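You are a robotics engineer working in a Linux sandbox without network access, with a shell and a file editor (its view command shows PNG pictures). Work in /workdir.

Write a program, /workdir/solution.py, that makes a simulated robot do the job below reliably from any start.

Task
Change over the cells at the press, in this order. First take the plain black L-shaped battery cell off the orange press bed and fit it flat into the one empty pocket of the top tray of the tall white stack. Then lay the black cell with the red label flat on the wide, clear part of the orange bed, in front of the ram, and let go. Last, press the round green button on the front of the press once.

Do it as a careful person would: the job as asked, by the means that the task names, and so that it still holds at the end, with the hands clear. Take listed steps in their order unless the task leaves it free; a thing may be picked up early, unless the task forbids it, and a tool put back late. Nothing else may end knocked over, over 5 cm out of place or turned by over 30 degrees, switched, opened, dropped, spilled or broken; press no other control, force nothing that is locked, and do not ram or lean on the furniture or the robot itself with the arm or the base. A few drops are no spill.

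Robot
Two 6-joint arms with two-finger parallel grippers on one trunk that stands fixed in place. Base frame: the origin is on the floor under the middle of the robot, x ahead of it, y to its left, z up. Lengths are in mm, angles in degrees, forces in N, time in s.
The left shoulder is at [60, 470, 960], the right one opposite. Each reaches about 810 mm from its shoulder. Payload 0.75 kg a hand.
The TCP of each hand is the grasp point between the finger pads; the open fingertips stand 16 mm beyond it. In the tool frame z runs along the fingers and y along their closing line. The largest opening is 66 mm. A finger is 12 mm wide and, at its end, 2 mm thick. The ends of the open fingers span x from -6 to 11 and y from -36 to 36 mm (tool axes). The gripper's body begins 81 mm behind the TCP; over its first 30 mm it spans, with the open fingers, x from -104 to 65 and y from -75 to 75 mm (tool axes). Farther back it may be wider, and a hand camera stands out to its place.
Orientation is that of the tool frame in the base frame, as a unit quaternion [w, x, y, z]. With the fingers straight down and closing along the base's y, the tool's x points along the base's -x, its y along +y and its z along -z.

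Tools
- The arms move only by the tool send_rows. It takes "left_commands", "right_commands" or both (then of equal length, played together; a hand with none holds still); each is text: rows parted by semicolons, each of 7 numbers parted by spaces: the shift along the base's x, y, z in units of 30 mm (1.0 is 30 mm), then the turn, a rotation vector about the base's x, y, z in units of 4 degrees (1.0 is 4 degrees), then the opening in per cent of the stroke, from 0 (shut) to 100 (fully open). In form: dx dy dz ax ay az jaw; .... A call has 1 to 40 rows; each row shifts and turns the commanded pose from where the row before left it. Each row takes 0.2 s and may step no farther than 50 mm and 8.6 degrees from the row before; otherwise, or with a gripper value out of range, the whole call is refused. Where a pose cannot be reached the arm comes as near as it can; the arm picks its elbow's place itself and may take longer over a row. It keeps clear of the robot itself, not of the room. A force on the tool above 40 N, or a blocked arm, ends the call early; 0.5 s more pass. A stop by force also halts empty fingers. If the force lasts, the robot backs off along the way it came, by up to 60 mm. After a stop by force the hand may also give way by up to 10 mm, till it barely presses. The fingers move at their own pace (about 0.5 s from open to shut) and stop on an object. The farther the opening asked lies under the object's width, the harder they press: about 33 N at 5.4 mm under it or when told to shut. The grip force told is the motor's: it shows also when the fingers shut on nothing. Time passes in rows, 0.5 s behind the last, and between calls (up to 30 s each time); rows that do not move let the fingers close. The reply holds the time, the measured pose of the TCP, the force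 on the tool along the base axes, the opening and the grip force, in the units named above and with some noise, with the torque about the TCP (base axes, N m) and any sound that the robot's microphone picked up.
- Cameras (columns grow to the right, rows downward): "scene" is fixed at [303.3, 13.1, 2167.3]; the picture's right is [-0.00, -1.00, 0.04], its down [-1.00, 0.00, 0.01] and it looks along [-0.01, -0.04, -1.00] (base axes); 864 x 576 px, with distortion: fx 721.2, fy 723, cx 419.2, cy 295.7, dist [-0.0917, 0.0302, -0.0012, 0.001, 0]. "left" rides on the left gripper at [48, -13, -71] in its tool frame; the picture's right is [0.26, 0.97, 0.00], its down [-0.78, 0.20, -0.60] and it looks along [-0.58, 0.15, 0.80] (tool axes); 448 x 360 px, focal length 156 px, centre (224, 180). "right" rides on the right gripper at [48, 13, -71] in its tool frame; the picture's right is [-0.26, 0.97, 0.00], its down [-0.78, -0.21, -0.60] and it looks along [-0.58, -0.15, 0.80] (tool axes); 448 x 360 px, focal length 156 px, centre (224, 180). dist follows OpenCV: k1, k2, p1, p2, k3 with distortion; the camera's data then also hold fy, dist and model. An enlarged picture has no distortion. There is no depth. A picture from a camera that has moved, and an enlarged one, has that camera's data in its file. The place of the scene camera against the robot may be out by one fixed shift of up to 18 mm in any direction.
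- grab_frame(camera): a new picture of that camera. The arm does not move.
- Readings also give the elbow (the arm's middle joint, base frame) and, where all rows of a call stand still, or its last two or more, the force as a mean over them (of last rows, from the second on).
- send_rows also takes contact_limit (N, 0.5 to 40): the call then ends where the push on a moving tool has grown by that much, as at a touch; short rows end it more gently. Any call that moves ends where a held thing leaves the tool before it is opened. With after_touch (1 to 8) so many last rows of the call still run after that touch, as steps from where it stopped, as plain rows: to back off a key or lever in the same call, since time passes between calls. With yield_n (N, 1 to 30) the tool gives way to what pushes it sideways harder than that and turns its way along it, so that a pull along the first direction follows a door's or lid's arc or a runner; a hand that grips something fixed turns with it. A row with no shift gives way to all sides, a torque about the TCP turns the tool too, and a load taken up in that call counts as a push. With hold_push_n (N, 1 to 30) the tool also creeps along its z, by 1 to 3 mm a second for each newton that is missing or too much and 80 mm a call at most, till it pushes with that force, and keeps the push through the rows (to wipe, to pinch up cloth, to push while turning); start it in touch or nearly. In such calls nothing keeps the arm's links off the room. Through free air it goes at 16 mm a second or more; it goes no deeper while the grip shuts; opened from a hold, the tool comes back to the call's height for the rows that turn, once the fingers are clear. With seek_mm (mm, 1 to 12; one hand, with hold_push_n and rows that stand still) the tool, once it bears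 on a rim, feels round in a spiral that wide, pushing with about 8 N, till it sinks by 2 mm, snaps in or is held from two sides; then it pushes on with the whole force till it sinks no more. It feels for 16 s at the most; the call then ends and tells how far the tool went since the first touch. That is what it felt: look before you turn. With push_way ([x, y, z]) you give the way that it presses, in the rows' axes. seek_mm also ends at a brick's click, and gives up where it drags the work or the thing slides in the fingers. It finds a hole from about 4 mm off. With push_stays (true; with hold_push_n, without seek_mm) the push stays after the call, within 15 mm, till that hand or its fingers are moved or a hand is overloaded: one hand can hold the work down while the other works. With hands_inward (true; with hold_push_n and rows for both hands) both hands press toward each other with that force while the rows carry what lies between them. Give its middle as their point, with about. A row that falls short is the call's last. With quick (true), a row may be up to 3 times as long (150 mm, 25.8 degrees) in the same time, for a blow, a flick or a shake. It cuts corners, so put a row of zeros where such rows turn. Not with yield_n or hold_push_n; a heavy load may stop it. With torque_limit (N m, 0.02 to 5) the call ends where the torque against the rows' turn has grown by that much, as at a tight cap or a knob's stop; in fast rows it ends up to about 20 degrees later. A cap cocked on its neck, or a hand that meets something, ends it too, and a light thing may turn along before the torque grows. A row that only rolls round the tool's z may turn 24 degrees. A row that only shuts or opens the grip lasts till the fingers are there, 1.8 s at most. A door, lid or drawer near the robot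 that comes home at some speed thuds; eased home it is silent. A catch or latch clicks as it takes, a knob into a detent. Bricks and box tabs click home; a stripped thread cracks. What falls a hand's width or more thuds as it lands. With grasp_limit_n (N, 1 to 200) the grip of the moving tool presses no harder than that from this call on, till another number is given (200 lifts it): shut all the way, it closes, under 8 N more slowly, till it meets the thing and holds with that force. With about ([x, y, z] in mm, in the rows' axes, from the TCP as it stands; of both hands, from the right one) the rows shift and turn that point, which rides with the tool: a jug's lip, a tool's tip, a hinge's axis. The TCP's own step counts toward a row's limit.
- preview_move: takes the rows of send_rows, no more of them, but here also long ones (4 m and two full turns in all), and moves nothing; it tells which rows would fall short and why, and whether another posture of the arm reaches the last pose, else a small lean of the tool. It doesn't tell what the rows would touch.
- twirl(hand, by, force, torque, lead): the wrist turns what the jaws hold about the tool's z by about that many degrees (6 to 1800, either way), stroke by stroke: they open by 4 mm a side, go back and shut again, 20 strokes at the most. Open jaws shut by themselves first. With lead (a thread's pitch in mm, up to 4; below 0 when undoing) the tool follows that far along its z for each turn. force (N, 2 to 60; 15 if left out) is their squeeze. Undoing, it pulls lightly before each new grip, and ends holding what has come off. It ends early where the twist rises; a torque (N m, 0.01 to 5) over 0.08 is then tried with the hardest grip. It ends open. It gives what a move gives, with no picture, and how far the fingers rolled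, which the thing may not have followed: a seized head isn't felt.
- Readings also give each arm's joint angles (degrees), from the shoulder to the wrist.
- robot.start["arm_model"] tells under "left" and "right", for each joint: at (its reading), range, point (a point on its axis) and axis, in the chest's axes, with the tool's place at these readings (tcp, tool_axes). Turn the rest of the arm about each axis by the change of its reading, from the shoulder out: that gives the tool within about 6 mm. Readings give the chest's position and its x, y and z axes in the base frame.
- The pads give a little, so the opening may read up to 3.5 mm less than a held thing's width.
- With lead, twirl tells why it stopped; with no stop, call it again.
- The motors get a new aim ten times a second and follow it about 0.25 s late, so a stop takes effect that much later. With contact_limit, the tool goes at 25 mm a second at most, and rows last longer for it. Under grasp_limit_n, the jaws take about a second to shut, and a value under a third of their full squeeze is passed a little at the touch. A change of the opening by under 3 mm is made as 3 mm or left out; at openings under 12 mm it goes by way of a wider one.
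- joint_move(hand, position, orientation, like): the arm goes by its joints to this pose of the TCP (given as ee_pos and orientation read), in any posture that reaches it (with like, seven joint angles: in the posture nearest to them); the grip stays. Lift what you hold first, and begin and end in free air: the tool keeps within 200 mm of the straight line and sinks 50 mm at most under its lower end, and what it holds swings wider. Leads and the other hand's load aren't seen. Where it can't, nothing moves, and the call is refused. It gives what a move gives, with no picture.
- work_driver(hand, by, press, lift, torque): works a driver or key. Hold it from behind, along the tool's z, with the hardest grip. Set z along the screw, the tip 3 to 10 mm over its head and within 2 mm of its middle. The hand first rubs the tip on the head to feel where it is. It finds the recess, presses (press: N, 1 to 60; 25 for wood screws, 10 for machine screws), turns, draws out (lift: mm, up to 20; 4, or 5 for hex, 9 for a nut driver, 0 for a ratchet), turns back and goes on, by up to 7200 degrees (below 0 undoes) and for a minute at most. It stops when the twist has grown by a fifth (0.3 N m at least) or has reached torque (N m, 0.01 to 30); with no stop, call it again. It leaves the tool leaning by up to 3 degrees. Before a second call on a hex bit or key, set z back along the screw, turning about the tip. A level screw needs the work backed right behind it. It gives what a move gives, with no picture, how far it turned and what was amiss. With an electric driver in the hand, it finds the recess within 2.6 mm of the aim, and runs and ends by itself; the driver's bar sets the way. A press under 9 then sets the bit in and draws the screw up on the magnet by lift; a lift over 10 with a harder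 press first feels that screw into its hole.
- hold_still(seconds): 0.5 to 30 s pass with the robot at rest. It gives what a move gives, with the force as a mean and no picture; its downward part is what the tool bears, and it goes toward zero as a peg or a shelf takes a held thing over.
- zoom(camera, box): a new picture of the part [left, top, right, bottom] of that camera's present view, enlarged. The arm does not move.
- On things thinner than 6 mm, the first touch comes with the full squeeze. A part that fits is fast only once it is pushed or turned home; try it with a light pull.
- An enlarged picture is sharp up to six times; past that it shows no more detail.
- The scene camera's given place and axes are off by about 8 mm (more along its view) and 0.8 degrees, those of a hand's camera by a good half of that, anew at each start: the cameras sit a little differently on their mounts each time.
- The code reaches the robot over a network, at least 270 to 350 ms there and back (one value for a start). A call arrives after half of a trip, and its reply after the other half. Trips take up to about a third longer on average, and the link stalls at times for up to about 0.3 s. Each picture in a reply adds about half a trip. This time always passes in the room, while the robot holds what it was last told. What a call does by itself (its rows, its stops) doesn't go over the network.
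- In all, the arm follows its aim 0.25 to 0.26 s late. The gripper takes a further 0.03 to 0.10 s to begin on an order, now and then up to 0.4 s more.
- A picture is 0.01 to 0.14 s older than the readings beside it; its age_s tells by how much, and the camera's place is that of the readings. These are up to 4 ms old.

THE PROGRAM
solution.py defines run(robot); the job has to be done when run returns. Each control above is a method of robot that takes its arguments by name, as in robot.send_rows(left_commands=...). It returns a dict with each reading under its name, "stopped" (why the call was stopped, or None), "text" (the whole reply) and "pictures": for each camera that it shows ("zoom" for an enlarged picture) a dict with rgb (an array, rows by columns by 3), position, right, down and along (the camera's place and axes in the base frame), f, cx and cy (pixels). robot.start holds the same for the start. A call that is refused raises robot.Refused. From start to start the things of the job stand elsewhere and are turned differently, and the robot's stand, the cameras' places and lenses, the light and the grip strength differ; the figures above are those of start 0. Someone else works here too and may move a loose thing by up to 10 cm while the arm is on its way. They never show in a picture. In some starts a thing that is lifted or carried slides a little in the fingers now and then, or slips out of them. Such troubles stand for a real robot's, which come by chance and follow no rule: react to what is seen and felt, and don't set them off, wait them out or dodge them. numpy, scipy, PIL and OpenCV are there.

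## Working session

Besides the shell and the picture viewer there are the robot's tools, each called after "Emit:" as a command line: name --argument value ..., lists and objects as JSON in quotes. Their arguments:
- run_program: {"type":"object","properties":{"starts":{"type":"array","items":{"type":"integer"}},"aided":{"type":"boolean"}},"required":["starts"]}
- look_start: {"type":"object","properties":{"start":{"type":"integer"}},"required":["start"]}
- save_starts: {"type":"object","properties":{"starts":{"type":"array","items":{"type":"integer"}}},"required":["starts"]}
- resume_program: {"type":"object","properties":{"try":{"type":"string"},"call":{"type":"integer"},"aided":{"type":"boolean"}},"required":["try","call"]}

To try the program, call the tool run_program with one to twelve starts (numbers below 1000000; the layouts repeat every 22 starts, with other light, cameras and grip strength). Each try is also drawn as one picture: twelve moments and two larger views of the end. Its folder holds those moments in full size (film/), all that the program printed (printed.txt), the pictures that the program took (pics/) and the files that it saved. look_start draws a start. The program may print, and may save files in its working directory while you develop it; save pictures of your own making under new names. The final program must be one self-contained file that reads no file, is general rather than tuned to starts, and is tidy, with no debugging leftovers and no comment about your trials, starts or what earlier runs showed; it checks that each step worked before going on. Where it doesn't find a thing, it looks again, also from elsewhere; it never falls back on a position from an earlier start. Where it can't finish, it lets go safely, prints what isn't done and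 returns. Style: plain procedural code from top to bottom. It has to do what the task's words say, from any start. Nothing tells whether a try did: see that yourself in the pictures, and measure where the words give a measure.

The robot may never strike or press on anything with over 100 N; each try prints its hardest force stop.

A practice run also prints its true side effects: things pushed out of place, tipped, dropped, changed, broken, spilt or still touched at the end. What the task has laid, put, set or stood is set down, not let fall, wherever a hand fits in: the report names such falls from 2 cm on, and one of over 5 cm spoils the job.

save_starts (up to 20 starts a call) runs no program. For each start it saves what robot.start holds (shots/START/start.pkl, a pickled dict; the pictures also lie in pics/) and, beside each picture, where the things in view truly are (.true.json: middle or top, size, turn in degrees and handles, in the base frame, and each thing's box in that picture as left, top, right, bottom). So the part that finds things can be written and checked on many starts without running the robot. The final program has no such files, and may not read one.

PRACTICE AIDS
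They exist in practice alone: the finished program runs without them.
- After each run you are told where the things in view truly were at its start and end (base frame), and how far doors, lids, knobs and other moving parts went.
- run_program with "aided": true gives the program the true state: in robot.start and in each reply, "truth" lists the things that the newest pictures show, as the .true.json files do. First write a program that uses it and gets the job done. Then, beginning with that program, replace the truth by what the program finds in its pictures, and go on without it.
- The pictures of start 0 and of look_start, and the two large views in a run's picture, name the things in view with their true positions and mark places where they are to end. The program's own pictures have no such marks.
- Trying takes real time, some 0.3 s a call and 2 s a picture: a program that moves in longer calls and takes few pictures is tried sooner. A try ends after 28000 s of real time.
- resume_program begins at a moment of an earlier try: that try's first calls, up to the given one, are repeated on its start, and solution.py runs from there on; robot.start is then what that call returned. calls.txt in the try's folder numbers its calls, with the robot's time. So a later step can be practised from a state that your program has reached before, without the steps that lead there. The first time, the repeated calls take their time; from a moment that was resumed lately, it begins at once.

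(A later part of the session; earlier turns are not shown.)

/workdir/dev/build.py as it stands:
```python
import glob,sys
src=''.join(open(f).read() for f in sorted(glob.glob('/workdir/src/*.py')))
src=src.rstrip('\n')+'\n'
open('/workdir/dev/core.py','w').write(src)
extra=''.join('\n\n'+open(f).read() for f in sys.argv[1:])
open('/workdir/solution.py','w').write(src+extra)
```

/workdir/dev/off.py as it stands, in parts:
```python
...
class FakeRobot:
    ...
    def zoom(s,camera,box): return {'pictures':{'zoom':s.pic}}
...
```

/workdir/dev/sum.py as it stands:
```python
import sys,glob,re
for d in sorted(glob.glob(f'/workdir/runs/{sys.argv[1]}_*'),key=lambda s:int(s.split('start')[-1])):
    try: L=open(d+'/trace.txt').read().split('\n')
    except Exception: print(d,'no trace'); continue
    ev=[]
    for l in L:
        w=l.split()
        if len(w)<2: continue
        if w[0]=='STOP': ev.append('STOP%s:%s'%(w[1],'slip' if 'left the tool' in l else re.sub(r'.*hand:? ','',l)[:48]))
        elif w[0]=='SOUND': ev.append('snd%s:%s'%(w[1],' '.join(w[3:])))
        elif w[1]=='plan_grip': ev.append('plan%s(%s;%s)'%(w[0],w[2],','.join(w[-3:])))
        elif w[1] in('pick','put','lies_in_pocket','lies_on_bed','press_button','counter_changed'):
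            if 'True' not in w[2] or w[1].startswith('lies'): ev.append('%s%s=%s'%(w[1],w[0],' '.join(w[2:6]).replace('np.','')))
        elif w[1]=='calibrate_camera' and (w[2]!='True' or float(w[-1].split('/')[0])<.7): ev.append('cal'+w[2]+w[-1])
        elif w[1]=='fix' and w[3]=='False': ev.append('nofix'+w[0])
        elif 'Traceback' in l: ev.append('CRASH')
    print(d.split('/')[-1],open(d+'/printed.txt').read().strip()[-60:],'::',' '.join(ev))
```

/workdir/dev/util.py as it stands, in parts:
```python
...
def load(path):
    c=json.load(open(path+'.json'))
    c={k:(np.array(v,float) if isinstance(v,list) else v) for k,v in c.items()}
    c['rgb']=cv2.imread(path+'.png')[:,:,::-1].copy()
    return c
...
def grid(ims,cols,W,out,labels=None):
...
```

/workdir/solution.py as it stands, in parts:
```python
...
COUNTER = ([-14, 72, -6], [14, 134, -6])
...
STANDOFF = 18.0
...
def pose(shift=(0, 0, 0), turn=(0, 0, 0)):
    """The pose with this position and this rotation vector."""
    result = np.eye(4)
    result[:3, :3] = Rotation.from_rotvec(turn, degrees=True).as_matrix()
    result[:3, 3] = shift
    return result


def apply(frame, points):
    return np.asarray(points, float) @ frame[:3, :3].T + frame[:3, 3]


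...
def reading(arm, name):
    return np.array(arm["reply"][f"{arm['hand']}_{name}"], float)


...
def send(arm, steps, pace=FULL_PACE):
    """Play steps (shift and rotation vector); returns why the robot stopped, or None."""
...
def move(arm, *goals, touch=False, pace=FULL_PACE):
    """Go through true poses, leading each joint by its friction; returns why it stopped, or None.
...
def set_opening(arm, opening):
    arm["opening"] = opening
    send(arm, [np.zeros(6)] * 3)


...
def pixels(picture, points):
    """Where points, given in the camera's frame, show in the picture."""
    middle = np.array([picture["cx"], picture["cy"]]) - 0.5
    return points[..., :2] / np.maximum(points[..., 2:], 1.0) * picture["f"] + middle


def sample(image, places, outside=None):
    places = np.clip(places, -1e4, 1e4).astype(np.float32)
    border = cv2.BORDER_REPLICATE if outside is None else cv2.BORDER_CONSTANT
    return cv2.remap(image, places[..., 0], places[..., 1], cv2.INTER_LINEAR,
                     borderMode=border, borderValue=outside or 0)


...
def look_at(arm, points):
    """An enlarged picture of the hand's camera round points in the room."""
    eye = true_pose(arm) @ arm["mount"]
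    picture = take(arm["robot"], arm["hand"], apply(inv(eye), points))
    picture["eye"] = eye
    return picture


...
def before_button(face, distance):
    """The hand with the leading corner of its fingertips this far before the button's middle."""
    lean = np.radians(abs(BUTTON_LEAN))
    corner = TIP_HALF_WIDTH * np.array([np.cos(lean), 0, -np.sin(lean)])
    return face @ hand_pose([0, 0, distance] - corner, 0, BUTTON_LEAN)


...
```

Emit:
run_program --starts '[39,43]'

```text
start 39: the program ran to its end; ended at 191 s after 72 calls; force stops 0; side effects: cell spare on the floor; cell spare was dropped, not set down; picture: runs/033_start39/film.png
truly, at the start (base frame, mm): battery cell middle [440.0, 56.0, 877.0], turned -153.0 degrees; top tray middle right pocket top [429.0, 251.0, 860.0], turned -89.0 degrees; red-flagged battery cell middle [390.0, -290.0, 762.0], turned -90.0 degrees; orange press bed top [425.0, 48.0, 875.0], turned -90.0 degrees; green press button middle [368.0, -60.0, 836.0], slid to -0.0 (shut 0.0, open 3.0); cell tabs middle [368.0, 219.0, 863.0], turned to 12.7 degrees (shut 0.0, open 20.0); battery cell middle [330.0, 249.0, 862.0], turned -89.0 degrees; cell tabs middle [429.0, 9.0, 878.0], turned to 18.0 degrees (shut 0.0, open 20.0); press ram middle [529.0, 0.0, 931.0], slid to 0.0 (shut 0.0, open 10.0); cell tray middle [426.0, 313.0, 861.0], turned -89.0 degrees; cell tabs middle [364.0, 343.0, 863.0], turned to 17.4 degrees (shut 0.0, open 20.0); cell tray middle [426.0, 313.0, 852.0], turned -89.0 degrees; battery cell middle [527.0, 253.0, 862.0], turned -89.0 degrees; cell tray middle [426.0, 313.0, 842.0], turned -89.0 degrees; cell tray middle [426.0, 313.0, 833.0], turned -89.0 degrees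; battery cell middle [327.0, 373.0, 862.0], turned -88.0 degrees
truly, at the end (base frame, mm): battery cell middle [428.0, 251.0, 862.0], turned -89.0 degrees; top tray middle right pocket top [430.0, 252.0, 860.0], turned -89.0 degrees; orange press bed top [425.0, 48.0, 875.0], turned -90.0 degrees; green press button middle [368.0, -60.0, 836.0], slid to -0.0 (shut 0.0, open 3.0); battery cell middle [327.0, 374.0, 862.0], turned -88.0 degrees; battery cell middle [425.0, 376.0, 862.0], turned -88.0 degrees; cell tabs middle [365.0, 344.0, 863.0], turned to 17.4 degrees (shut 0.0, open 20.0); cell tabs middle [463.0, 346.0, 863.0], turned to 17.4 degrees (shut 0.0, open 20.0); cell tray middle [427.0, 314.0, 861.0], turned -89.0 degrees; cell tray middle [427.0, 313.0, 852.0], turned -88.0 degrees; battery cell middle [524.0, 378.0, 862.0], turned -89.0 degrees; cell tray middle [426.0, 313.0, 842.0], turned -89.0 degrees; cell tray middle [426.0, 313.0, 833.0], turned -89.0 degrees; cell tray middle [426.0, 313.0, 823.0], turned -89.0 degrees; cell tray middle [426.0, 313.0, 814.0], turned -89.0 degrees; battery cell middle [330.0, 250.0, 862.0], turned -89.0 degrees
truly, parts that move: green press button slides from 0 (shut) to 3 (open) mm: -0 at the start, -0 to -0 on the way, -0 at the end; cell tabs turns from 0 (shut) to 20 (open) degrees: 12.7 at the start, 12.7 to 12.7 on the way, 12.7 at the end; cell tabs turns from 0 (shut) to 20 (open) degrees: 18 at the start, 18 to 18 on the way, 18 at the end; press ram slides from 0 (shut) to 10 (open) mm: 0 at the start, 0 to 0 on the way, 0 at the end; cell tabs turns from 0 (shut) to 20 (open) degrees: 17.4 at the start, 17.4 to 17.4 on the way, 17.4 at the end; press power switch turns from -22 (shut) to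 22 (open) degrees: 22 at the start, 22 to 22 on the way, 22 at the end; cell tabs turns from 0 (shut) to 20 (open) degrees: 17.4 at the start, 17.4 to 17.4 on the way, 17.4 at the end; cell tabs turns from 0 (shut) to 20 (open) degrees: 17.4 at the start, 17.4 to 17.4 on the way, 17.4 at the end
Not done: the red-label cell and the button, as the cell could not be laid on the bed.

start 43: the program ran to its end; ended at 216 s after 84 calls; force stops 0; side effects: none; picture: runs/033_start43/film.png
truly, at the start (base frame, mm): battery cell middle [431.0, 41.0, 877.0], turned -159.0 degrees; top tray middle right pocket top [429.0, 251.0, 860.0], turned -89.0 degrees; red-flagged battery cell middle [390.0, -290.0, 762.0], turned -90.0 degrees; orange press bed top [425.0, 48.0, 875.0], turned -90.0 degrees; green press button middle [368.0, -60.0, 836.0], slid to -0.0 (shut 0.0, open 3.0); cell tabs middle [368.0, 219.0, 863.0], turned to 12.7 degrees (shut 0.0, open 20.0); battery cell middle [330.0, 249.0, 862.0], turned -89.0 degrees; cell tabs middle [416.0, -5.0, 878.0], turned to 18.0 degrees (shut 0.0, open 20.0); cell tabs middle [364.0, 343.0, 863.0], turned to 17.4 degrees (shut 0.0, open 20.0); cell tray middle [426.0, 313.0, 861.0], turned -89.0 degrees; cell tray middle [426.0, 313.0, 852.0], turned -89.0 degrees; battery cell middle [327.0, 372.0, 862.0], turned -89.0 degrees; cell tray middle [426.0, 313.0, 842.0], turned -89.0 degrees; press ram middle [529.0, 0.0, 931.0], slid to 0.0 (shut 0.0, open 10.0); battery cell middle [528.0, 253.0, 862.0], turned -89.0 degrees; cell tray middle [426.0, 313.0, 833.0], turned -89.0 degrees
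truly, at the end (base frame, mm): battery cell middle [430.0, 251.0, 862.0], turned -89.0 degrees; top tray middle right pocket top [432.0, 251.0, 860.0], turned -89.0 degrees; red-flagged battery cell middle [425.0, 47.0, 877.0], turned -90.0 degrees; orange press bed top [425.0, 48.0, 875.0], turned -90.0 degrees; green press button middle [369.0, -60.0, 836.0], slid to 0.0 (shut 0.0, open 3.0); battery cell middle [328.0, 372.0, 862.0], turned -89.0 degrees; battery cell middle [427.0, 375.0, 862.0], turned -89.0 degrees; cell tabs middle [366.0, 343.0, 863.0], turned to 17.4 degrees (shut 0.0, open 20.0); cell tabs middle [465.0, 345.0, 863.0], turned to 17.4 degrees (shut 0.0, open 20.0); cell tray middle [429.0, 313.0, 861.0], turned -89.0 degrees; battery cell middle [526.0, 377.0, 862.0], turned -89.0 degrees; cell tray middle [428.0, 313.0, 852.0], turned -88.0 degrees; cell tray middle [427.0, 313.0, 842.0], turned -88.0 degrees; cell tray middle [426.0, 313.0, 833.0], turned -89.0 degrees; cell tray middle [426.0, 313.0, 823.0], turned -89.0 degrees; digital caliper middle [393.0, -390.0, 763.0], turned -167.0 degrees
truly, parts that move: green press button slides from 0 (shut) to 3 (open) mm: -0 at the start, -0 to 2.8 on the way, 0 at the end; cell tabs turns from 0 (shut) to 20 (open) degrees: 12.7 at the start, 12.7 to 12.7 on the way, 12.7 at the end; cell tabs turns from 0 (shut) to 20 (open) degrees: 18 at the start, 18 to 18 on the way, 18 at the end; cell tabs turns from 0 (shut) to 20 (open) degrees: 17.4 at the start, 17.4 to 17.4 on the way, 17.4 at the end; press ram slides from 0 (shut) to 10 (open) mm: 0 at the start, 0 to 0 on the way, 0 at the end; press power switch turns from -22 (shut) to 22 (open) degrees: 22 at the start, 22 to 22 on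 the way, 22 at the end; cell tabs turns from 0 (shut) to 20 (open) degrees: 17.4 at the start, 17.4 to 17.4 on the way, 17.4 at the end; cell tabs turns from 0 (shut) to 20 (open) degrees: 16.5 at the start, 16.5 to 16.5 on the way, 16.5 at the end
Done.
```

```bash
cd /workdir; python3 dev/sum.py 033 | cut -c1-400; python3 dev/t26.py 028 033 | grep -E "SLIP|033" | cut -c1-120; for s in 39 43; do grep -A2 "pick True" runs/033_start$s/trace.txt | cut -c1-150; done; grep -A3 STOP runs/033_start39/trace.txt | cut -c1-150
```

```text
033_start39 ll and the button, as the cell could not be laid on the bed. :: plan12(1.3;180,22,0) lies_in_pocket35=True [ 0.1 -0.4 plan46(1.5;180,22,0) STOP58:slip snd58:thud put61=False
033_start43 Done. :: plan12(0.8;0,-8,0) lies_in_pocket37=True [ 0. -0.3 plan48(1.3;180,22,0) lies_on_bed69=True [ 0.3 0.4 snd77:click
028_start33 22 l 0,8,0 w 34.9 f 32.9 z 3.2 put False SLIP row 15 dt 6.7 at [417, 256, 912]
028_start34 22 l 0,22,0 w 35.0 f 33.0 z 3.0 pick False SLIP row 6 dt 2.2 at [439, 35, 909]
028_start34 75 r 180,28,0 w 34.7 f 32.6 z 3.9 put False SLIP row 22 dt 7.5 at [425, 44, 902]
028_start44 58 r 180,8,0 w 35.0 f 32.5 z 2.1 pick False SLIP row 5 dt 2.2 at [392, -335, 795]
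028_start51 23 l 0,8,0 w 34.8 f 33.1 z 3.9 pick False SLIP row 6 dt 2.2 at [377, -13, 910]
033_start39 22 l 180,22,0 w 34.8 f 32.8 z 3.9 put True 
033_start39 56 r 180,22,0 w 34.8 f 32.4 z 3.4 put False SLIP row 15 dt 6.6 at [402, -64, 906]
033_start43 26 l 0,-8,0 w 34.8 f 27.7 z 3.3 put True 
033_start43 58 r 180,22,0 w 34.8 f 28.1 z 3.7 put True 
 23 pick True
 24 move@66 l [417.6 267.8 898.9 90.5 -0.1 -21.7] miss [-0.5 1.2 8.8 1.3 -0.8 -0.2] w 34.8 e86 F [ 3. -4. 6.]
 25 fix tray True [ 6.7 18.7 2.8 2.3 -0.4 -1. ] 0.96/154
--
 57 pick True
 STOP 58 stopped in row 15 right hand: the held thing left the tool; the commanded pose is now the measured one
 SOUND 58 heard: thud
 27 pick True
 28 move@74 l [414.1 264.2 898.2 -89.2 -0.8 -8.3] miss [-2.2 0.9 5.9 2. -0.5 -0.2] w 34.8 e91 F [ 3. -2. 5.]
 29 fix tray True [-3.9 12.9 0.5 0. -0.7 -1.4] 0.88/175
--
 59 pick True
 60 move@157 r [410.3 59.1 913.5 89.6 0.4 -21.4] miss [ 2. -1.2 -10.1 -1.1 0.1 0.2] w 34.8 e42 F [-18. -24. -5.]
 61 fix bed True [-0.9 10.4 1.1 0.3 2. -0.7] 1.00/38
 STOP 58 stopped in row 15 right hand: the held thing left the tool; the commanded pose is now the measured one
 SOUND 58 heard: thud
 58 move@148 r [414. 65.9 913.6 89.8 -0.2 -22. ] miss [ -12.5 -129.7 -7.3 -0.4 0. -0.2] w 0.0 e83 F [1. 1. 0.]
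 59 set_opening@149 40.0 40.0 0.0
```

```bash
cd /workdir; python3 dev/build.py; cmp solution.py dev/final_032.py && echo same; cat > dev/t29.py <<'E'
from util import *
import sys
ims=[];lab=[]
for d in sorted(sum([glob.glob(f'runs/{r}_*') for r in sys.argv[1:]],[]),key=lambda s:int(s.split('start')[-1])):
    if not open(d+'/printed.txt').read().startswith('Done'): continue
    z=sorted(glob.glob(d+'/pics/*_zoom.png'))[-2:]
    ims.append(np.vstack([np.ascontiguousarray(cv2.imread(p)[::-1,::-1,::-1][70:290]) for p in z])); lab.append(d.split('start')[-1])
grid(ims,min(len(ims),12),110,'v/a.png',lab)
E
python3 dev/t29.py 032
```

```text
same
```

View /workdir/v/a.png

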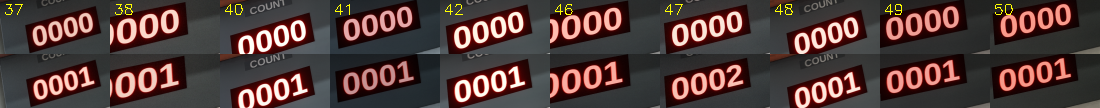

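```bash
cd /workdir; cat > dev/x8.py <<'E'
_SHOTS = []
def _shot(arm, f, tag):
    low, high = COUNTER
    x, y = np.meshgrid(np.arange(low[0], high[0], 0.5), np.arange(low[1], high[1], 0.5), indexing="ij")
    points = apply(f, np.dstack([x, y, 0 * x + low[2]]))
    picture = look_at(arm, points.reshape(-1, 3))
    _SHOTS.append((tag, sample(picture["rgb"], pixels(picture, apply(inv(picture["eye"]), points)))[::-1, ::-1].copy(), reading(arm, 'contact_force')))
def transfer(*a): return True
def _snap(arm, f, d):
    send(arm, [np.r_[d * f[:3, 2], 0, 0, 0], np.zeros(6), np.zeros(6)], pace=49.5)
    arm['lead'] = np.zeros(6)
_old_face_button = face_button
def face_button(arm, face):
    face = _old_face_button(arm, face)
    rng = np.random.default_rng(2)
    set_opening(arm, 0)
    first = True
    for v, n in _VARIANTS:
        for k in range(n):
            f = face @ pose([*(rng.uniform(-2.5, 2.5, 2) * (not first)), rng.uniform(-1.5, 1.5) * (not first)])
            if not first:
                move(arm, before_button(f, 35))
                if k % 2: move(arm, before_button(f @ pose([*rng.uniform(-3, 3, 2), 0]), STANDOFF + rng.uniform(-3, 3)))
                move(arm, before_button(f, STANDOFF))
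            first = False
            move(arm, before_button(f, -6 if v == 'A' else -9), touch=True, pace=48 if v == 'B' else 1.2)
            _shot(arm, face, v + str(k))
            if v == 'A':
                move(arm, before_button(f, 5), pace=0.6); move(arm, before_button(f, STANDOFF))
            else:
                _snap(arm, f, 45)
            _shot(arm, face, v + str(k))
    _pk.dump(_SHOTS, open('shots.pkl', 'wb'))
    return None
E
cat > dev/strip3.py <<'E'
import sys; sys.path.insert(0,'dev')
from util import *
ims=[];lab=[]
for d in sorted(glob.glob(f'runs/{sys.argv[1]}_*')):
    S=pickle.load(open(d+'/shots.pkl','rb'))
    for a,b in zip(S[::2],S[1::2]):
        ims.append(np.vstack([np.zeros((22,74,3),np.uint8),a[1][4:-4,50:],b[1][4:-4,50:]])); lab.append(a[0])
    print(d,[int(a[2][0]) for a in S[::2]])
grid(ims,int(sys.argv[2]),52,'v/a.png',lab)
E
python3 dev/build.py dev/wrap.py; echo "_VARIANTS=[('A',16),('B',16),('C',16)]" >> solution.py; cat dev/x8.py >> solution.py
```

```text
(no output)
```

Emit:
run_program --starts '[47]'

```text
start 47: the program ran to its end; ended at 808 s after 350 calls; force stops 0; side effects: none; picture: runs/034_start47/film.png
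truly, at the start (base frame, mm): battery cell middle [422.0, 44.0, 877.0], turned -15.0 degrees; top tray middle right pocket top [429.0, 251.0, 860.0], turned -89.0 degrees; red-flagged battery cell middle [390.0, -290.0, 762.0], turned -90.0 degrees; orange press bed top [425.0, 48.0, 875.0], turned -90.0 degrees; green press button middle [368.0, -60.0, 836.0], slid to -0.0 (shut 0.0, open 3.0); battery cell middle [330.0, 249.0, 862.0], turned -89.0 degrees; cell tabs middle [368.0, 219.0, 863.0], turned to 12.7 degrees (shut 0.0, open 20.0); press ram middle [529.0, 0.0, 931.0], slid to 0.0 (shut 0.0, open 10.0); press power switch middle [348.0, -70.0, 789.0], turned to 22.0 degrees (shut -22.0, open 22.0); cell tabs middle [461.0, 72.0, 878.0], turned to 18.0 degrees (shut 0.0, open 20.0); cell tabs middle [427.0, -321.0, 762.0], turned to -0.0 degrees (shut 0.0, open 20.0); caliper thumb wheel middle [439.0, -384.0, 766.0], turned to 38.2 degrees (shut 0.0, open 360.0); digital caliper middle [393.0, -390.0, 763.0], turned -167.0 degrees; cell tabs middle [364.0, 343.0, 863.0], turned to 17.4 degrees (shut 0.0, open 20.0); caliper slider middle [483.0, -386.0, 769.0], slid to 4.0 (shut 0.0, open 190.0); cell tray middle [426.0, 313.0, 861.0], turned -89.0 degrees
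truly, at the end (base frame, mm): battery cell middle [422.0, 44.0, 877.0], turned -15.0 degrees; top tray middle right pocket top [429.0, 251.0, 860.0], turned -89.0 degrees; red-flagged battery cell middle [390.0, -290.0, 762.0], turned -90.0 degrees; orange press bed top [425.0, 48.0, 875.0], turned -90.0 degrees; green press button middle [368.0, -60.0, 836.0], slid to -0.0 (shut 0.0, open 3.0); battery cell middle [327.0, 372.0, 862.0], turned -89.0 degrees; battery cell middle [426.0, 375.0, 862.0], turned -88.0 degrees; cell tabs middle [364.0, 343.0, 863.0], turned to 17.4 degrees (shut 0.0, open 20.0); cell tabs middle [463.0, 345.0, 863.0], turned to 17.4 degrees (shut 0.0, open 20.0); battery cell middle [525.0, 377.0, 862.0], turned -89.0 degrees; cell tray middle [426.0, 313.0, 861.0], turned -89.0 degrees; cell tray middle [426.0, 313.0, 852.0], turned -89.0 degrees; cell tray middle [426.0, 313.0, 842.0], turned -89.0 degrees; digital caliper middle [393.0, -390.0, 763.0], turned -167.0 degrees; cell tray middle [426.0, 313.0, 833.0], turned -89.0 degrees; cell tray middle [426.0, 313.0, 823.0], turned -89.0 degrees
truly, parts that move: green press button slides from 0 (shut) to 3 (open) mm: -0 at the start, -0 to 3 on the way, -0 at the end; cell tabs turns from 0 (shut) to 20 (open) degrees: 12.7 at the start, 12.7 to 12.7 on the way, 12.7 at the end; press ram slides from 0 (shut) to 10 (open) mm: 0 at the start, 0 to 0 on the way, 0 at the end; press power switch turns from -22 (shut) to 22 (open) degrees: 22 at the start, 22 to 22 on the way, 22 at the end; cell tabs turns from 0 (shut) to 20 (open) degrees: 18 at the start, 18 to 18 on the way, 18 at the end; cell tabs turns from 0 (shut) to 20 (open) degrees: -0 at the start, -0 to -0 on the way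, -0 at the end; caliper thumb wheel turns from 0 (shut) to 360 (open) degrees: 38.2 at the start, 38.2 to 38.2 on the way, 38.2 at the end; cell tabs turns from 0 (shut) to 20 (open) degrees: 17.4 at the start, 17.4 to 17.4 on the way, 17.4 at the end
Not done: the green button, as it was not found or the press did not answer to it.
```

```bash
cd /workdir; python3 dev/strip3.py 034 16
```

```text
runs/034_start47 [-11, -11, -14, -12, -11, -9, -13, -11, -13, -9, -11, -10, -12, -13, -9, -11, -15, -17, -15, -18, -16, -15, -16, -13, -16, -14, -16, -13, -14, -14, -15, -15, -16, -14, -14, -16, -16, -16, -14, -13, -18, -12, -16, -17, -14, -14, -14, -14]
```

View /workdir/v/a.png

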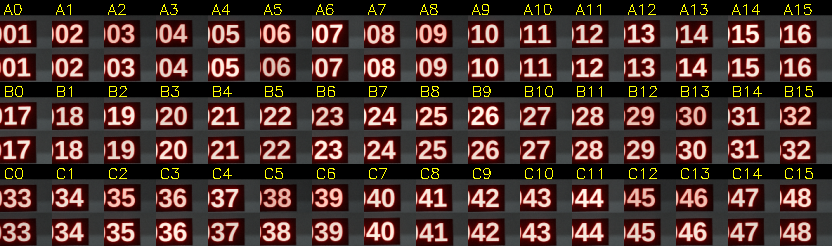

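```bash
cd /workdir; tail -14 runs/032_start47/calls.txt | tr '\n' ';'; cat > solution.py <<'E'
import numpy as np, cv2
def run(robot):
    s = robot.start
    print({k: s[k] for k in s if k.startswith('right_') and k in ('right_ee_pos', 'right_contact_force', 'right_joint angles')}, [l for l in s['text'].split('\n') if 'heard' in l])
    p = robot.zoom(camera='right', box=[224, 40, 448, 220])['pictures']['zoom']['rgb']
    cv2.imwrite('held.png', p[::-1, ::-1, ::-1])
E
```

```text
68 182.2 s send_rows;69 182.5 s zoom;70 184.7 s send_rows;71 185.1 s zoom;72 187.2 s send_rows;73 187.5 s zoom;74 193.5 s send_rows;75 202.0 s send_rows;76 204.0 s send_rows;77 204.3 s zoom;78 206.4 s send_rows;79 208.8 s send_rows;80 217.7 s send_rows;81 218.8 s send_rows;
```

Emit:
resume_program --try "032_start47" --call 74

```text
start 47: the program ran to its end; ended at 194 s after 1 calls; force stops 0; side effects: press start is still touched; picture: runs/035_start47/film.png
truly, at the start (base frame, mm): battery cell middle [422.0, 44.0, 877.0], turned -15.0 degrees; top tray middle right pocket top [429.0, 251.0, 860.0], turned -89.0 degrees; red-flagged battery cell middle [390.0, -290.0, 762.0], turned -90.0 degrees; orange press bed top [425.0, 48.0, 875.0], turned -90.0 degrees; green press button middle [368.0, -60.0, 836.0], slid to -0.0 (shut 0.0, open 3.0); battery cell middle [330.0, 249.0, 862.0], turned -89.0 degrees; cell tabs middle [368.0, 219.0, 863.0], turned to 12.7 degrees (shut 0.0, open 20.0); press ram middle [529.0, 0.0, 931.0], slid to 0.0 (shut 0.0, open 10.0); press power switch middle [348.0, -70.0, 789.0], turned to 22.0 degrees (shut -22.0, open 22.0); cell tabs middle [461.0, 72.0, 878.0], turned to 18.0 degrees (shut 0.0, open 20.0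); cell tabs middle [427.0, -321.0, 762.0], turned to -0.0 degrees (shut 0.0, open 20.0); caliper thumb wheel middle [439.0, -384.0, 766.0], turned to 38.2 degrees (shut 0.0, open 360.0); digital caliper middle [393.0, -390.0, 763.0], turned -167.0 degrees; cell tabs middle [364.0, 343.0, 863.0], turned to 17.4 degrees (shut 0.0, open 20.0); caliper slider middle [483.0, -386.0, 769.0], slid to 4.0 (shut 0.0, open 190.0); cell tray middle [426.0, 313.0, 861.0], turned -89.0 degrees
truly, at the end (base frame, mm): battery cell middle [429.0, 251.0, 862.0], turned -88.0 degrees; top tray middle right pocket top [428.0, 251.0, 860.0], turned -89.0 degrees; red-flagged battery cell middle [423.0, 48.0, 877.0], turned -90.0 degrees; orange press bed top [425.0, 48.0, 875.0], turned -90.0 degrees; green press button middle [371.0, -60.0, 836.0], slid to 3.0 (shut 0.0, open 3.0); press power switch middle [348.0, -70.0, 789.0], turned to 22.0 degrees (shut -22.0, open 22.0); counter reset button middle [371.0, -8.0, 836.0], slid to -0.0 (shut 0.0, open 2.0); cell tabs middle [461.0, 18.0, 876.0], turned to -0.9 degrees (shut 0.0, open 20.0); press ram middle [529.0, 0.0, 931.0], slid to 0.0 (shut 0.0, open 10.0); cell tabs middle [367.0, 219.0, 863.0], turned to 12.7 degrees (shut 0.0, open 20.0); battery cell middle [326.0, 372.0, 862.0], turned -89.0 degrees; battery cell middle [425.0, 375.0, 862.0], turned -88.0 degrees; battery cell middle [329.0, 249.0, 862.0], turned -89.0 degrees; cell tabs middle [467.0, 221.0, 863.0], turned to 17.6 degrees (shut 0.0, open 20.0); cell tabs middle [364.0, 342.0, 863.0], turned to 17.4 degrees (shut 0.0, open 20.0); cell tabs middle [463.0, 345.0, 863.0], turned to 17.3 degrees (shut 0.0, open 20.0)
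truly, parts that move: green press button slides from 0 (shut) to 3 (open) mm: -0 at the start, -0 to 3 on the way, 3 at the end; cell tabs turns from 0 (shut) to 20 (open) degrees: 12.7 at the start, 12.7 to 12.7 on the way, 12.7 at the end; press ram slides from 0 (shut) to 10 (open) mm: 0 at the start, 0 to 0 on the way, 0 at the end; press power switch turns from -22 (shut) to 22 (open) degrees: 22 at the start, 22 to 22 on the way, 22 at the end; cell tabs turns from 0 (shut) to 20 (open) degrees: 18 at the start, 18 to 18 on the way, 18 at the end; cell tabs turns from 0 (shut) to 20 (open) degrees: -0 at the start, -0 to -0 on the way, -0 at the end; caliper thumb wheel turns from 0 (shut) to 360 (open) degrees: 38.2 at the start, 38.2 to 38.2 on the way, 38.2 at the end; cell tabs turns from 0 (shut) to 20 (open) degrees: 17.4 at the start, 17.4 to 17.4 on the way, 17.4 at the end
{'right_ee_pos': [349.5, -67.7, 835.6], 'right_contact_force': [-8.8, -13.5, 6.5], 'right_joint angles': [73.8, 36.6, 0.0, 102.8, -78.9, 57.6, 135.6]} ['heard: click']
```

```bash
cd /workdir; cat > dev/x9.py <<'E'
_SHOTS = []
def _shot(arm, f, tag):
    low, high = COUNTER
    x, y = np.meshgrid(np.arange(low[0], high[0], 0.5), np.arange(low[1], high[1], 0.5), indexing="ij")
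    points = apply(f, np.dstack([x, y, 0 * x + low[2]]))
    picture = look_at(arm, points.reshape(-1, 3))
    _SHOTS.append((tag, sample(picture["rgb"], pixels(picture, apply(inv(picture["eye"]), points)))[::-1, ::-1].copy()))
def transfer(*a): return True
def _snap(arm, f, d):
    send(arm, [np.r_[d * f[:3, 2], 0, 0, 0], np.zeros(6), np.zeros(6)], pace=49.5)
    arm['lead'] = np.zeros(6)
_old_face_button = face_button
def face_button(arm, face):
    face = _old_face_button(arm, face)
    rng = np.random.default_rng(2)
    set_opening(arm, 0)
    for v, depth, pace, out, n in _VARIANTS:
        silent = 0
        for k in range(n):
            f = face @ pose([*rng.uniform(-3, 3, 2), rng.uniform(-2, 2)])
            goals = [before_button(f, 35), before_button(f, STANDOFF)]
            if k % 2: goals.insert(1, before_button(f @ pose([*rng.uniform(-3, 3, 2), 0]), STANDOFF + rng.uniform(-3, 3)))
            move(arm, *goals)
            arm['sounds'] = ''
            move(arm, before_button(f, -depth), touch=True, pace=pace)
            silent += 'click' not in arm['sounds']
            if out == 'slow': move(arm, before_button(f, 5), pace=0.6); move(arm, before_button(f, STANDOFF))
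            elif out == 'now': move(arm, before_button(f, 20))
            else: _snap(arm, f, 45)
            if k % 20 == 19: _shot(arm, face, v + ('-%d' % silent if silent else '')); silent = 0
    _pk.dump(_SHOTS, open('shots.pkl', 'wb'))
    return None
E
cat > dev/strip4.py <<'E'
import sys; sys.path.insert(0,'dev')
from util import *
ims=[];lab=[]
for d in sorted(glob.glob(f'runs/{sys.argv[1]}_*')):
    S=pickle.load(open(d+'/shots.pkl','rb')); print(d,len(S))
    for t,a in S: ims.append(np.vstack([np.zeros((24,104,3),np.uint8),a[4:-4,20:]])); lab.append(t)
grid(ims,len(S),72,'v/a.png',lab)
E
python3 dev/build.py dev/wrap.py; echo "_VARIANTS=[('A',6,1.2,'slow',60),('B',9,48,'snap',60),('C',9,1.2,'snap',60),('D',9,1.2,'slow',60),('E',6,48,'now',20)]" >> solution.py; cat dev/x9.py >> solution.py
```

```text
(no output)
```

Emit:
run_program --starts '[11,21,47,45]'

```text
start 11: the program ran to its end; ended at 3635 s after 1005 calls; force stops 0; side effects: none; picture: runs/036_start11/film.png
truly, at the start (base frame, mm): battery cell middle [415.0, 53.0, 877.0], turned -115.0 degrees; red-flagged battery cell middle [390.0, -290.0, 762.0], turned -90.0 degrees; orange press bed top [425.0, 48.0, 875.0], turned -90.0 degrees; green press button middle [368.0, -60.0, 836.0], slid to -0.0 (shut 0.0, open 3.0); cell tabs middle [436.0, 9.0, 878.0], turned to 18.0 degrees (shut 0.0, open 20.0); cell tabs middle [368.0, 219.0, 863.0], turned to 12.7 degrees (shut 0.0, open 20.0); battery cell middle [330.0, 249.0, 862.0], turned -89.0 degrees; press ram middle [529.0, 0.0, 931.0], slid to 0.0 (shut 0.0, open 10.0); press power switch middle [348.0, -70.0, 789.0], turned to 22.0 degrees (shut -22.0, open 22.0); battery cell middle [528.0, 253.0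, 862.0], turned -89.0 degrees; cell tray middle [426.0, 313.0, 861.0], turned -89.0 degrees; cell tray middle [426.0, 313.0, 852.0], turned -89.0 degrees; cell tabs middle [364.0, 343.0, 863.0], turned to 17.4 degrees (shut 0.0, open 20.0); cell tray middle [426.0, 313.0, 842.0], turned -89.0 degrees; cell tray middle [426.0, 313.0, 833.0], turned -89.0 degrees; cell tray middle [426.0, 313.0, 823.0], turned -89.0 degrees
truly, at the end (base frame, mm): battery cell middle [415.0, 53.0, 877.0], turned -115.0 degrees; top tray middle right pocket top [429.0, 251.0, 860.0], turned -89.0 degrees; red-flagged battery cell middle [390.0, -290.0, 762.0], turned -90.0 degrees; orange press bed top [425.0, 48.0, 875.0], turned -90.0 degrees; green press button middle [368.0, -60.0, 836.0], slid to -0.0 (shut 0.0, open 3.0); battery cell middle [327.0, 372.0, 862.0], turned -89.0 degrees; battery cell middle [426.0, 375.0, 862.0], turned -88.0 degrees; cell tabs middle [364.0, 343.0, 863.0], turned to 17.4 degrees (shut 0.0, open 20.0); cell tabs middle [463.0, 345.0, 863.0], turned to 17.4 degrees (shut 0.0, open 20.0); battery cell middle [525.0, 377.0, 862.0], turned -89.0 degrees; cell tray middle [426.0, 313.0, 861.0], turned -89.0 degrees; cell tray middle [426.0, 313.0, 852.0], turned -89.0 degrees; cell tray middle [426.0, 313.0, 842.0], turned -89.0 degrees; cell tray middle [426.0, 313.0, 833.0], turned -89.0 degrees; cell tray middle [426.0, 313.0, 823.0], turned -89.0 degrees; cell tabs middle [562.0, 347.0, 863.0], turned to 17.4 degrees (shut 0.0, open 20.0)
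truly, parts that move: green press button slides from 0 (shut) to 3 (open) mm: -0 at the start, -0 to 3 on the way, -0 at the end; cell tabs turns from 0 (shut) to 20 (open) degrees: 18 at the start, 18 to 18 on the way, 18 at the end; cell tabs turns from 0 (shut) to 20 (open) degrees: 12.7 at the start, 12.7 to 12.7 on the way, 12.7 at the end; press ram slides from 0 (shut) to 10 (open) mm: 0 at the start, 0 to 9.4 on the way, 0 at the end; press power switch turns from -22 (shut) to 22 (open) degrees: 22 at the start, 22 to 22 on the way, 22 at the end; cell tabs turns from 0 (shut) to 20 (open) degrees: 17.4 at the start, 17.4 to 17.4 on the way, 17.4 at the end; cell tabs turns from 0 (shut) to 20 (open) degrees: 17.4 at the start, 17.4 to 17.4 on the way, 17.4 at the end; cell tabs turns from 0 (shut) to 20 (open) degrees: 17.4 at the start, 17.4 to 17.4 on the way, 17.4 at the end
Not done: the green button, as it was not found or the press did not answer to it.

start 21: the program ran to its end; ended at 3586 s after 989 calls; force stops 0; side effects: none; picture: runs/036_start21/film.png
truly, at the start (base frame, mm): battery cell middle [431.0, 41.0, 877.0], turned -159.0 degrees; top tray middle right pocket top [429.0, 251.0, 860.0], turned -89.0 degrees; red-flagged battery cell middle [390.0, -290.0, 762.0], turned -90.0 degrees; orange press bed top [425.0, 48.0, 875.0], turned -90.0 degrees; green press button middle [368.0, -60.0, 836.0], slid to -0.0 (shut 0.0, open 3.0); battery cell middle [330.0, 249.0, 862.0], turned -89.0 degrees; cell tabs middle [368.0, 219.0, 863.0], turned to 12.7 degrees (shut 0.0, open 20.0); cell tabs middle [416.0, -5.0, 878.0], turned to 18.0 degrees (shut 0.0, open 20.0); press power switch middle [348.0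, -70.0, 789.0], turned to 22.0 degrees (shut -22.0, open 22.0); press ram middle [529.0, 0.0, 931.0], slid to 0.0 (shut 0.0, open 10.0); cell tabs middle [364.0, 343.0, 863.0], turned to 17.4 degrees (shut 0.0, open 20.0); battery cell middle [327.0, 373.0, 862.0], turned -88.0 degrees; cell tray middle [426.0, 313.0, 861.0], turned -89.0 degrees; cell tray middle [426.0, 313.0, 852.0], turned -89.0 degrees; cell tray middle [426.0, 313.0, 842.0], turned -89.0 degrees; cell tray middle [426.0, 313.0, 833.0], turned -89.0 degrees
truly, at the end (base frame, mm): battery cell middle [431.0, 41.0, 877.0], turned -159.0 degrees; top tray middle right pocket top [429.0, 251.0, 860.0], turned -89.0 degrees; red-flagged battery cell middle [390.0, -290.0, 762.0], turned -90.0 degrees; orange press bed top [425.0, 48.0, 875.0], turned -90.0 degrees; green press button middle [368.0, -60.0, 836.0], slid to -0.0 (shut 0.0, open 3.0); battery cell middle [327.0, 373.0, 862.0], turned -88.0 degrees; battery cell middle [425.0, 375.0, 862.0], turned -88.0 degrees; cell tabs middle [364.0, 343.0, 863.0], turned to 17.4 degrees (shut 0.0, open 20.0); cell tabs middle [463.0, 345.0, 863.0], turned to 17.4 degrees (shut 0.0, open 20.0); cell tray middle [426.0, 313.0, 861.0], turned -89.0 degrees; battery cell middle [524.0, 377.0, 862.0], turned -89.0 degrees; digital caliper middle [393.0, -389.0, 763.0], turned -167.0 degrees; cell tray middle [426.0, 313.0, 852.0], turned -89.0 degrees; cell tray middle [426.0, 313.0, 842.0], turned -89.0 degrees; caliper thumb wheel middle [439.0, -384.0, 766.0], turned to 38.2 degrees (shut 0.0, open 360.0); cell tray middle [426.0, 313.0, 833.0], turned -89.0 degrees
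truly, parts that move: green press button slides from 0 (shut) to 3 (open) mm: -0 at the start, -0 to 3 on the way, -0 at the end; cell tabs turns from 0 (shut) to 20 (open) degrees: 12.7 at the start, 12.7 to 12.7 on the way, 12.7 at the end; cell tabs turns from 0 (shut) to 20 (open) degrees: 18 at the start, 18 to 18 on the way, 18 at the end; press power switch turns from -22 (shut) to 22 (open) degrees: 22 at the start, 22 to 22 on the way, 22 at the end; press ram slides from 0 (shut) to 10 (open) mm: 0 at the start, 0 to 10 on the way, 0 at the end; cell tabs turns from 0 (shut) to 20 (open) degrees: 17.4 at the start, 17.4 to 17.4 on the way, 17.4 at the end; cell tabs turns from 0 (shut) to 20 (open) degrees: 17.4 at the start, 17.4 to 17.4 on the way, 17.4 at the end; cell tabs turns from 0 (shut) to 20 (open) degrees: 16.5 at the start, 16.5 to 16.5 on the way, 16.5 at the end
Not done: the green button, as it was not found or the press did not answer to it.

start 47: the program ran to its end; ended at 3544 s after 977 calls; force stops 0; side effects: none; picture: runs/036_start47/film.png
truly, at the start (base frame, mm): battery cell middle [422.0, 44.0, 877.0], turned -15.0 degrees; top tray middle right pocket top [429.0, 251.0, 860.0], turned -89.0 degrees; red-flagged battery cell middle [390.0, -290.0, 762.0], turned -90.0 degrees; orange press bed top [425.0, 48.0, 875.0], turned -90.0 degrees; green press button middle [368.0, -60.0, 836.0], slid to -0.0 (shut 0.0, open 3.0); battery cell middle [330.0, 249.0, 862.0], turned -89.0 degrees; cell tabs middle [368.0, 219.0, 863.0], turned to 12.7 degrees (shut 0.0, open 20.0); press ram middle [529.0, 0.0, 931.0], slid to 0.0 (shut 0.0, open 10.0); press power switch middle [348.0, -70.0, 789.0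], turned to 22.0 degrees (shut -22.0, open 22.0); cell tabs middle [461.0, 72.0, 878.0], turned to 18.0 degrees (shut 0.0, open 20.0); cell tabs middle [427.0, -321.0, 762.0], turned to -0.0 degrees (shut 0.0, open 20.0); caliper thumb wheel middle [439.0, -384.0, 766.0], turned to 38.2 degrees (shut 0.0, open 360.0); digital caliper middle [393.0, -390.0, 763.0], turned -167.0 degrees; cell tabs middle [364.0, 343.0, 863.0], turned to 17.4 degrees (shut 0.0, open 20.0); caliper slider middle [483.0, -386.0, 769.0], slid to 4.0 (shut 0.0, open 190.0); cell tray middle [426.0, 313.0, 861.0], turned -89.0 degrees
truly, at the end (base frame, mm): battery cell middle [422.0, 44.0, 877.0], turned -15.0 degrees; top tray middle right pocket top [429.0, 251.0, 860.0], turned -89.0 degrees; red-flagged battery cell middle [390.0, -290.0, 762.0], turned -90.0 degrees; orange press bed top [425.0, 48.0, 875.0], turned -90.0 degrees; green press button middle [368.0, -60.0, 836.0], slid to -0.0 (shut 0.0, open 3.0); battery cell middle [327.0, 372.0, 862.0], turned -89.0 degrees; battery cell middle [426.0, 375.0, 862.0], turned -88.0 degrees; cell tabs middle [364.0, 343.0, 863.0], turned to 17.4 degrees (shut 0.0, open 20.0); cell tabs middle [463.0, 345.0, 863.0], turned to 17.4 degrees (shut 0.0, open 20.0); battery cell middle [525.0, 377.0, 862.0], turned -89.0 degrees; cell tray middle [426.0, 313.0, 861.0], turned -89.0 degrees; cell tray middle [426.0, 313.0, 852.0], turned -89.0 degrees; cell tray middle [426.0, 313.0, 842.0], turned -89.0 degrees; digital caliper middle [393.0, -390.0, 763.0], turned -167.0 degrees; cell tray middle [426.0, 313.0, 833.0], turned -89.0 degrees; cell tray middle [426.0, 313.0, 823.0], turned -89.0 degrees
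truly, parts that move: green press button slides from 0 (shut) to 3 (open) mm: -0 at the start, -0 to 3 on the way, -0 at the end; cell tabs turns from 0 (shut) to 20 (open) degrees: 12.7 at the start, 12.7 to 12.7 on the way, 12.7 at the end; press ram slides from 0 (shut) to 10 (open) mm: 0 at the start, 0 to 10 on the way, 0 at the end; press power switch turns from -22 (shut) to 22 (open) degrees: 22 at the start, 22 to 22 on the way, 22 at the end; cell tabs turns from 0 (shut) to 20 (open) degrees: 18 at the start, 18 to 18 on the way, 18 at the end; cell tabs turns from 0 (shut) to 20 (open) degrees: -0 at the start, -0 to -0 on the way, -0 at the end; caliper thumb wheel turns from 0 (shut) to 360 (open) degrees: 38.2 at the start, 38.2 to 38.2 on the way, 38.2 at the end; cell tabs turns from 0 (shut) to 20 (open) degrees: 17.4 at the start, 17.4 to 17.4 on the way, 17.4 at the end
Not done: the green button, as it was not found or the press did not answer to it.

start 45: the program ran to its end; ended at 3559 s after 943 calls; force stops 0; side effects: none; picture: runs/036_start45/film.png
truly, at the start (base frame, mm): battery cell middle [433.0, 13.0, 877.0], turned 0.0 degrees; top tray middle right pocket top [429.0, 201.0, 860.0], turned -89.0 degrees; red-flagged battery cell middle [390.0, -340.0, 762.0], turned -90.0 degrees; orange press bed top [425.0, -2.0, 875.0], turned -90.0 degrees; cell tabs middle [427.0, -371.0, 762.0], turned to -0.0 degrees (shut 0.0, open 20.0); press ram middle [529.0, -50.0, 931.0], slid to 0.0 (shut 0.0, open 10.0); caliper thumb wheel middle [439.0, -434.0, 766.0], turned to 38.2 degrees (shut 0.0, open 360.0); caliper slider middle [484.0, -436.0, 769.0], slid to 4.0 (shut 0.0, open 190.0); digital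 caliper middle [393.0, -439.0, 763.0], turned -167.0 degrees; press power switch middle [348.0, -120.0, 789.0], turned to 22.0 degrees (shut -22.0, open 22.0); parts bin middle [718.0, -344.0, 854.0], turned -90.0 degrees; battery cell middle [425.0, 325.0, 862.0], turned -88.0 degrees; battery cell middle [327.0, 323.0, 862.0], turned -88.0 degrees; desk fan vanes middle [763.0, -105.0, 1075.0], turned to 0.0 degrees (shut 0.0, open 180.0); parts bin middle [718.0, -344.0, 792.0], turned -90.0 degrees; blue tester clamp middle [714.0, 689.0, 816.0], turned to 61.9 degrees (shut 0.0, open 62.0)
truly, at the end (base frame, mm): battery cell middle [433.0, 13.0, 877.0], turned 0.0 degrees; top tray middle right pocket top [429.0, 201.0, 860.0], turned -89.0 degrees; red-flagged battery cell middle [390.0, -340.0, 762.0], turned -90.0 degrees; orange press bed top [425.0, -2.0, 875.0], turned -90.0 degrees; battery cell middle [327.0, 323.0, 862.0], turned -88.0 degrees; battery cell middle [425.0, 325.0, 862.0], turned -88.0 degrees; cell tabs middle [364.0, 293.0, 863.0], turned to 17.4 degrees (shut 0.0, open 20.0); digital caliper middle [393.0, -439.0, 763.0], turned -167.0 degrees; cell tabs middle [463.0, 295.0, 863.0], turned to 17.4 degrees (shut 0.0, open 20.0); caliper thumb wheel middle [439.0, -434.0, 766.0], turned to 38.2 degrees (shut 0.0, open 360.0); battery cell middle [524.0, 327.0, 862.0], turned -89.0 degrees; cell tray middle [426.0, 263.0, 861.0], turned -89.0 degrees; cell tray middle [426.0, 263.0, 852.0], turned -89.0 degrees; caliper slider middle [484.0, -436.0, 769.0], slid to 4.0 (shut 0.0, open 190.0); cell tray middle [426.0, 263.0, 842.0], turned -89.0 degrees; cell tray middle [426.0, 263.0, 833.0], turned -89.0 degrees
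truly, parts that move: cell tabs turns from 0 (shut) to 20 (open) degrees: -0 at the start, -0 to -0 on the way, -0 at the end; press ram slides from 0 (shut) to 10 (open) mm: 0 at the start, 0 to 10 on the way, 0 at the end; caliper thumb wheel turns from 0 (shut) to 360 (open) degrees: 38.2 at the start, 38.2 to 38.2 on the way, 38.2 at the end; caliper slider slides from 0 (shut) to 190 (open) mm: 4 at the start, 4 to 4 on the way, 4 at the end; press power switch turns from -22 (shut) to 22 (open) degrees: 22 at the start, 22 to 22 on the way, 22 at the end; desk fan vanes turns from 0 (shut) to 180 (open) degrees: 0 at the start, 0 to 0 on the way, 0 at the end; blue tester clamp turns from 0 (shut) to 62 (open) degrees: 61.9 at the start, 61.9 to 61.9 on the way, 61.9 at the end; cell tabs turns from 0 (shut) to 20 (open) degrees: -0 at the start, -0 to -0 on the way, -0 at the end
Not done: the green button, as it was not found or the press did not answer to it.
```

```bash
cd /workdir; ls runs | tail -5; cat dev/x9.py; python3 dev/strip4.py 036
```

```text
035_start47
036_start11
036_start21
036_start45
036_start47
_SHOTS = []
def _shot(arm, f, tag):
    low, high = COUNTER
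    x, y = np.meshgrid(np.arange(low[0], high[0], 0.5), np.arange(low[1], high[1], 0.5), indexing="ij")
    points = apply(f, np.dstack([x, y, 0 * x + low[2]]))
    picture = look_at(arm, points.reshape(-1, 3))
    _SHOTS.append((tag, sample(picture["rgb"], pixels(picture, apply(inv(picture["eye"]), points)))[::-1, ::-1].copy()))
def transfer(*a): return True
def _snap(arm, f, d):
    send(arm, [np.r_[d * f[:3, 2], 0, 0, 0], np.zeros(6), np.zeros(6)], pace=49.5)
    arm['lead'] = np.zeros(6)
_old_face_button = face_button
def face_button(arm, face):
    face = _old_face_button(arm, face)
    rng = np.random.default_rng(2)
    set_opening(arm, 0)
    for v, depth, pace, out, n in _VARIANTS:
        silent = 0
        for k in range(n):
            f = face @ pose([*rng.uniform(-3, 3, 2), rng.uniform(-2, 2)])
            goals = [before_button(f, 35), before_button(f, STANDOFF)]
            if k % 2: goals.insert(1, before_button(f @ pose([*rng.uniform(-3, 3, 2), 0]), STANDOFF + rng.uniform(-3, 3)))
            move(arm, *goals)
            arm['sounds'] = ''
            move(arm, before_button(f, -depth), touch=True, pace=pace)
            silent += 'click' not in arm['sounds']
            if out == 'slow': move(arm, before_button(f, 5), pace=0.6); move(arm, before_button(f, STANDOFF))
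            elif out == 'now': move(arm, before_button(f, 20))
            else: _snap(arm, f, 45)
            if k % 20 == 19: _shot(arm, face, v + ('-%d' % silent if silent else '')); silent = 0
    _pk.dump(_SHOTS, open('shots.pkl', 'wb'))
    return None
runs/036_start11 13
runs/036_start21 13
runs/036_start45 13
runs/036_start47 13
```

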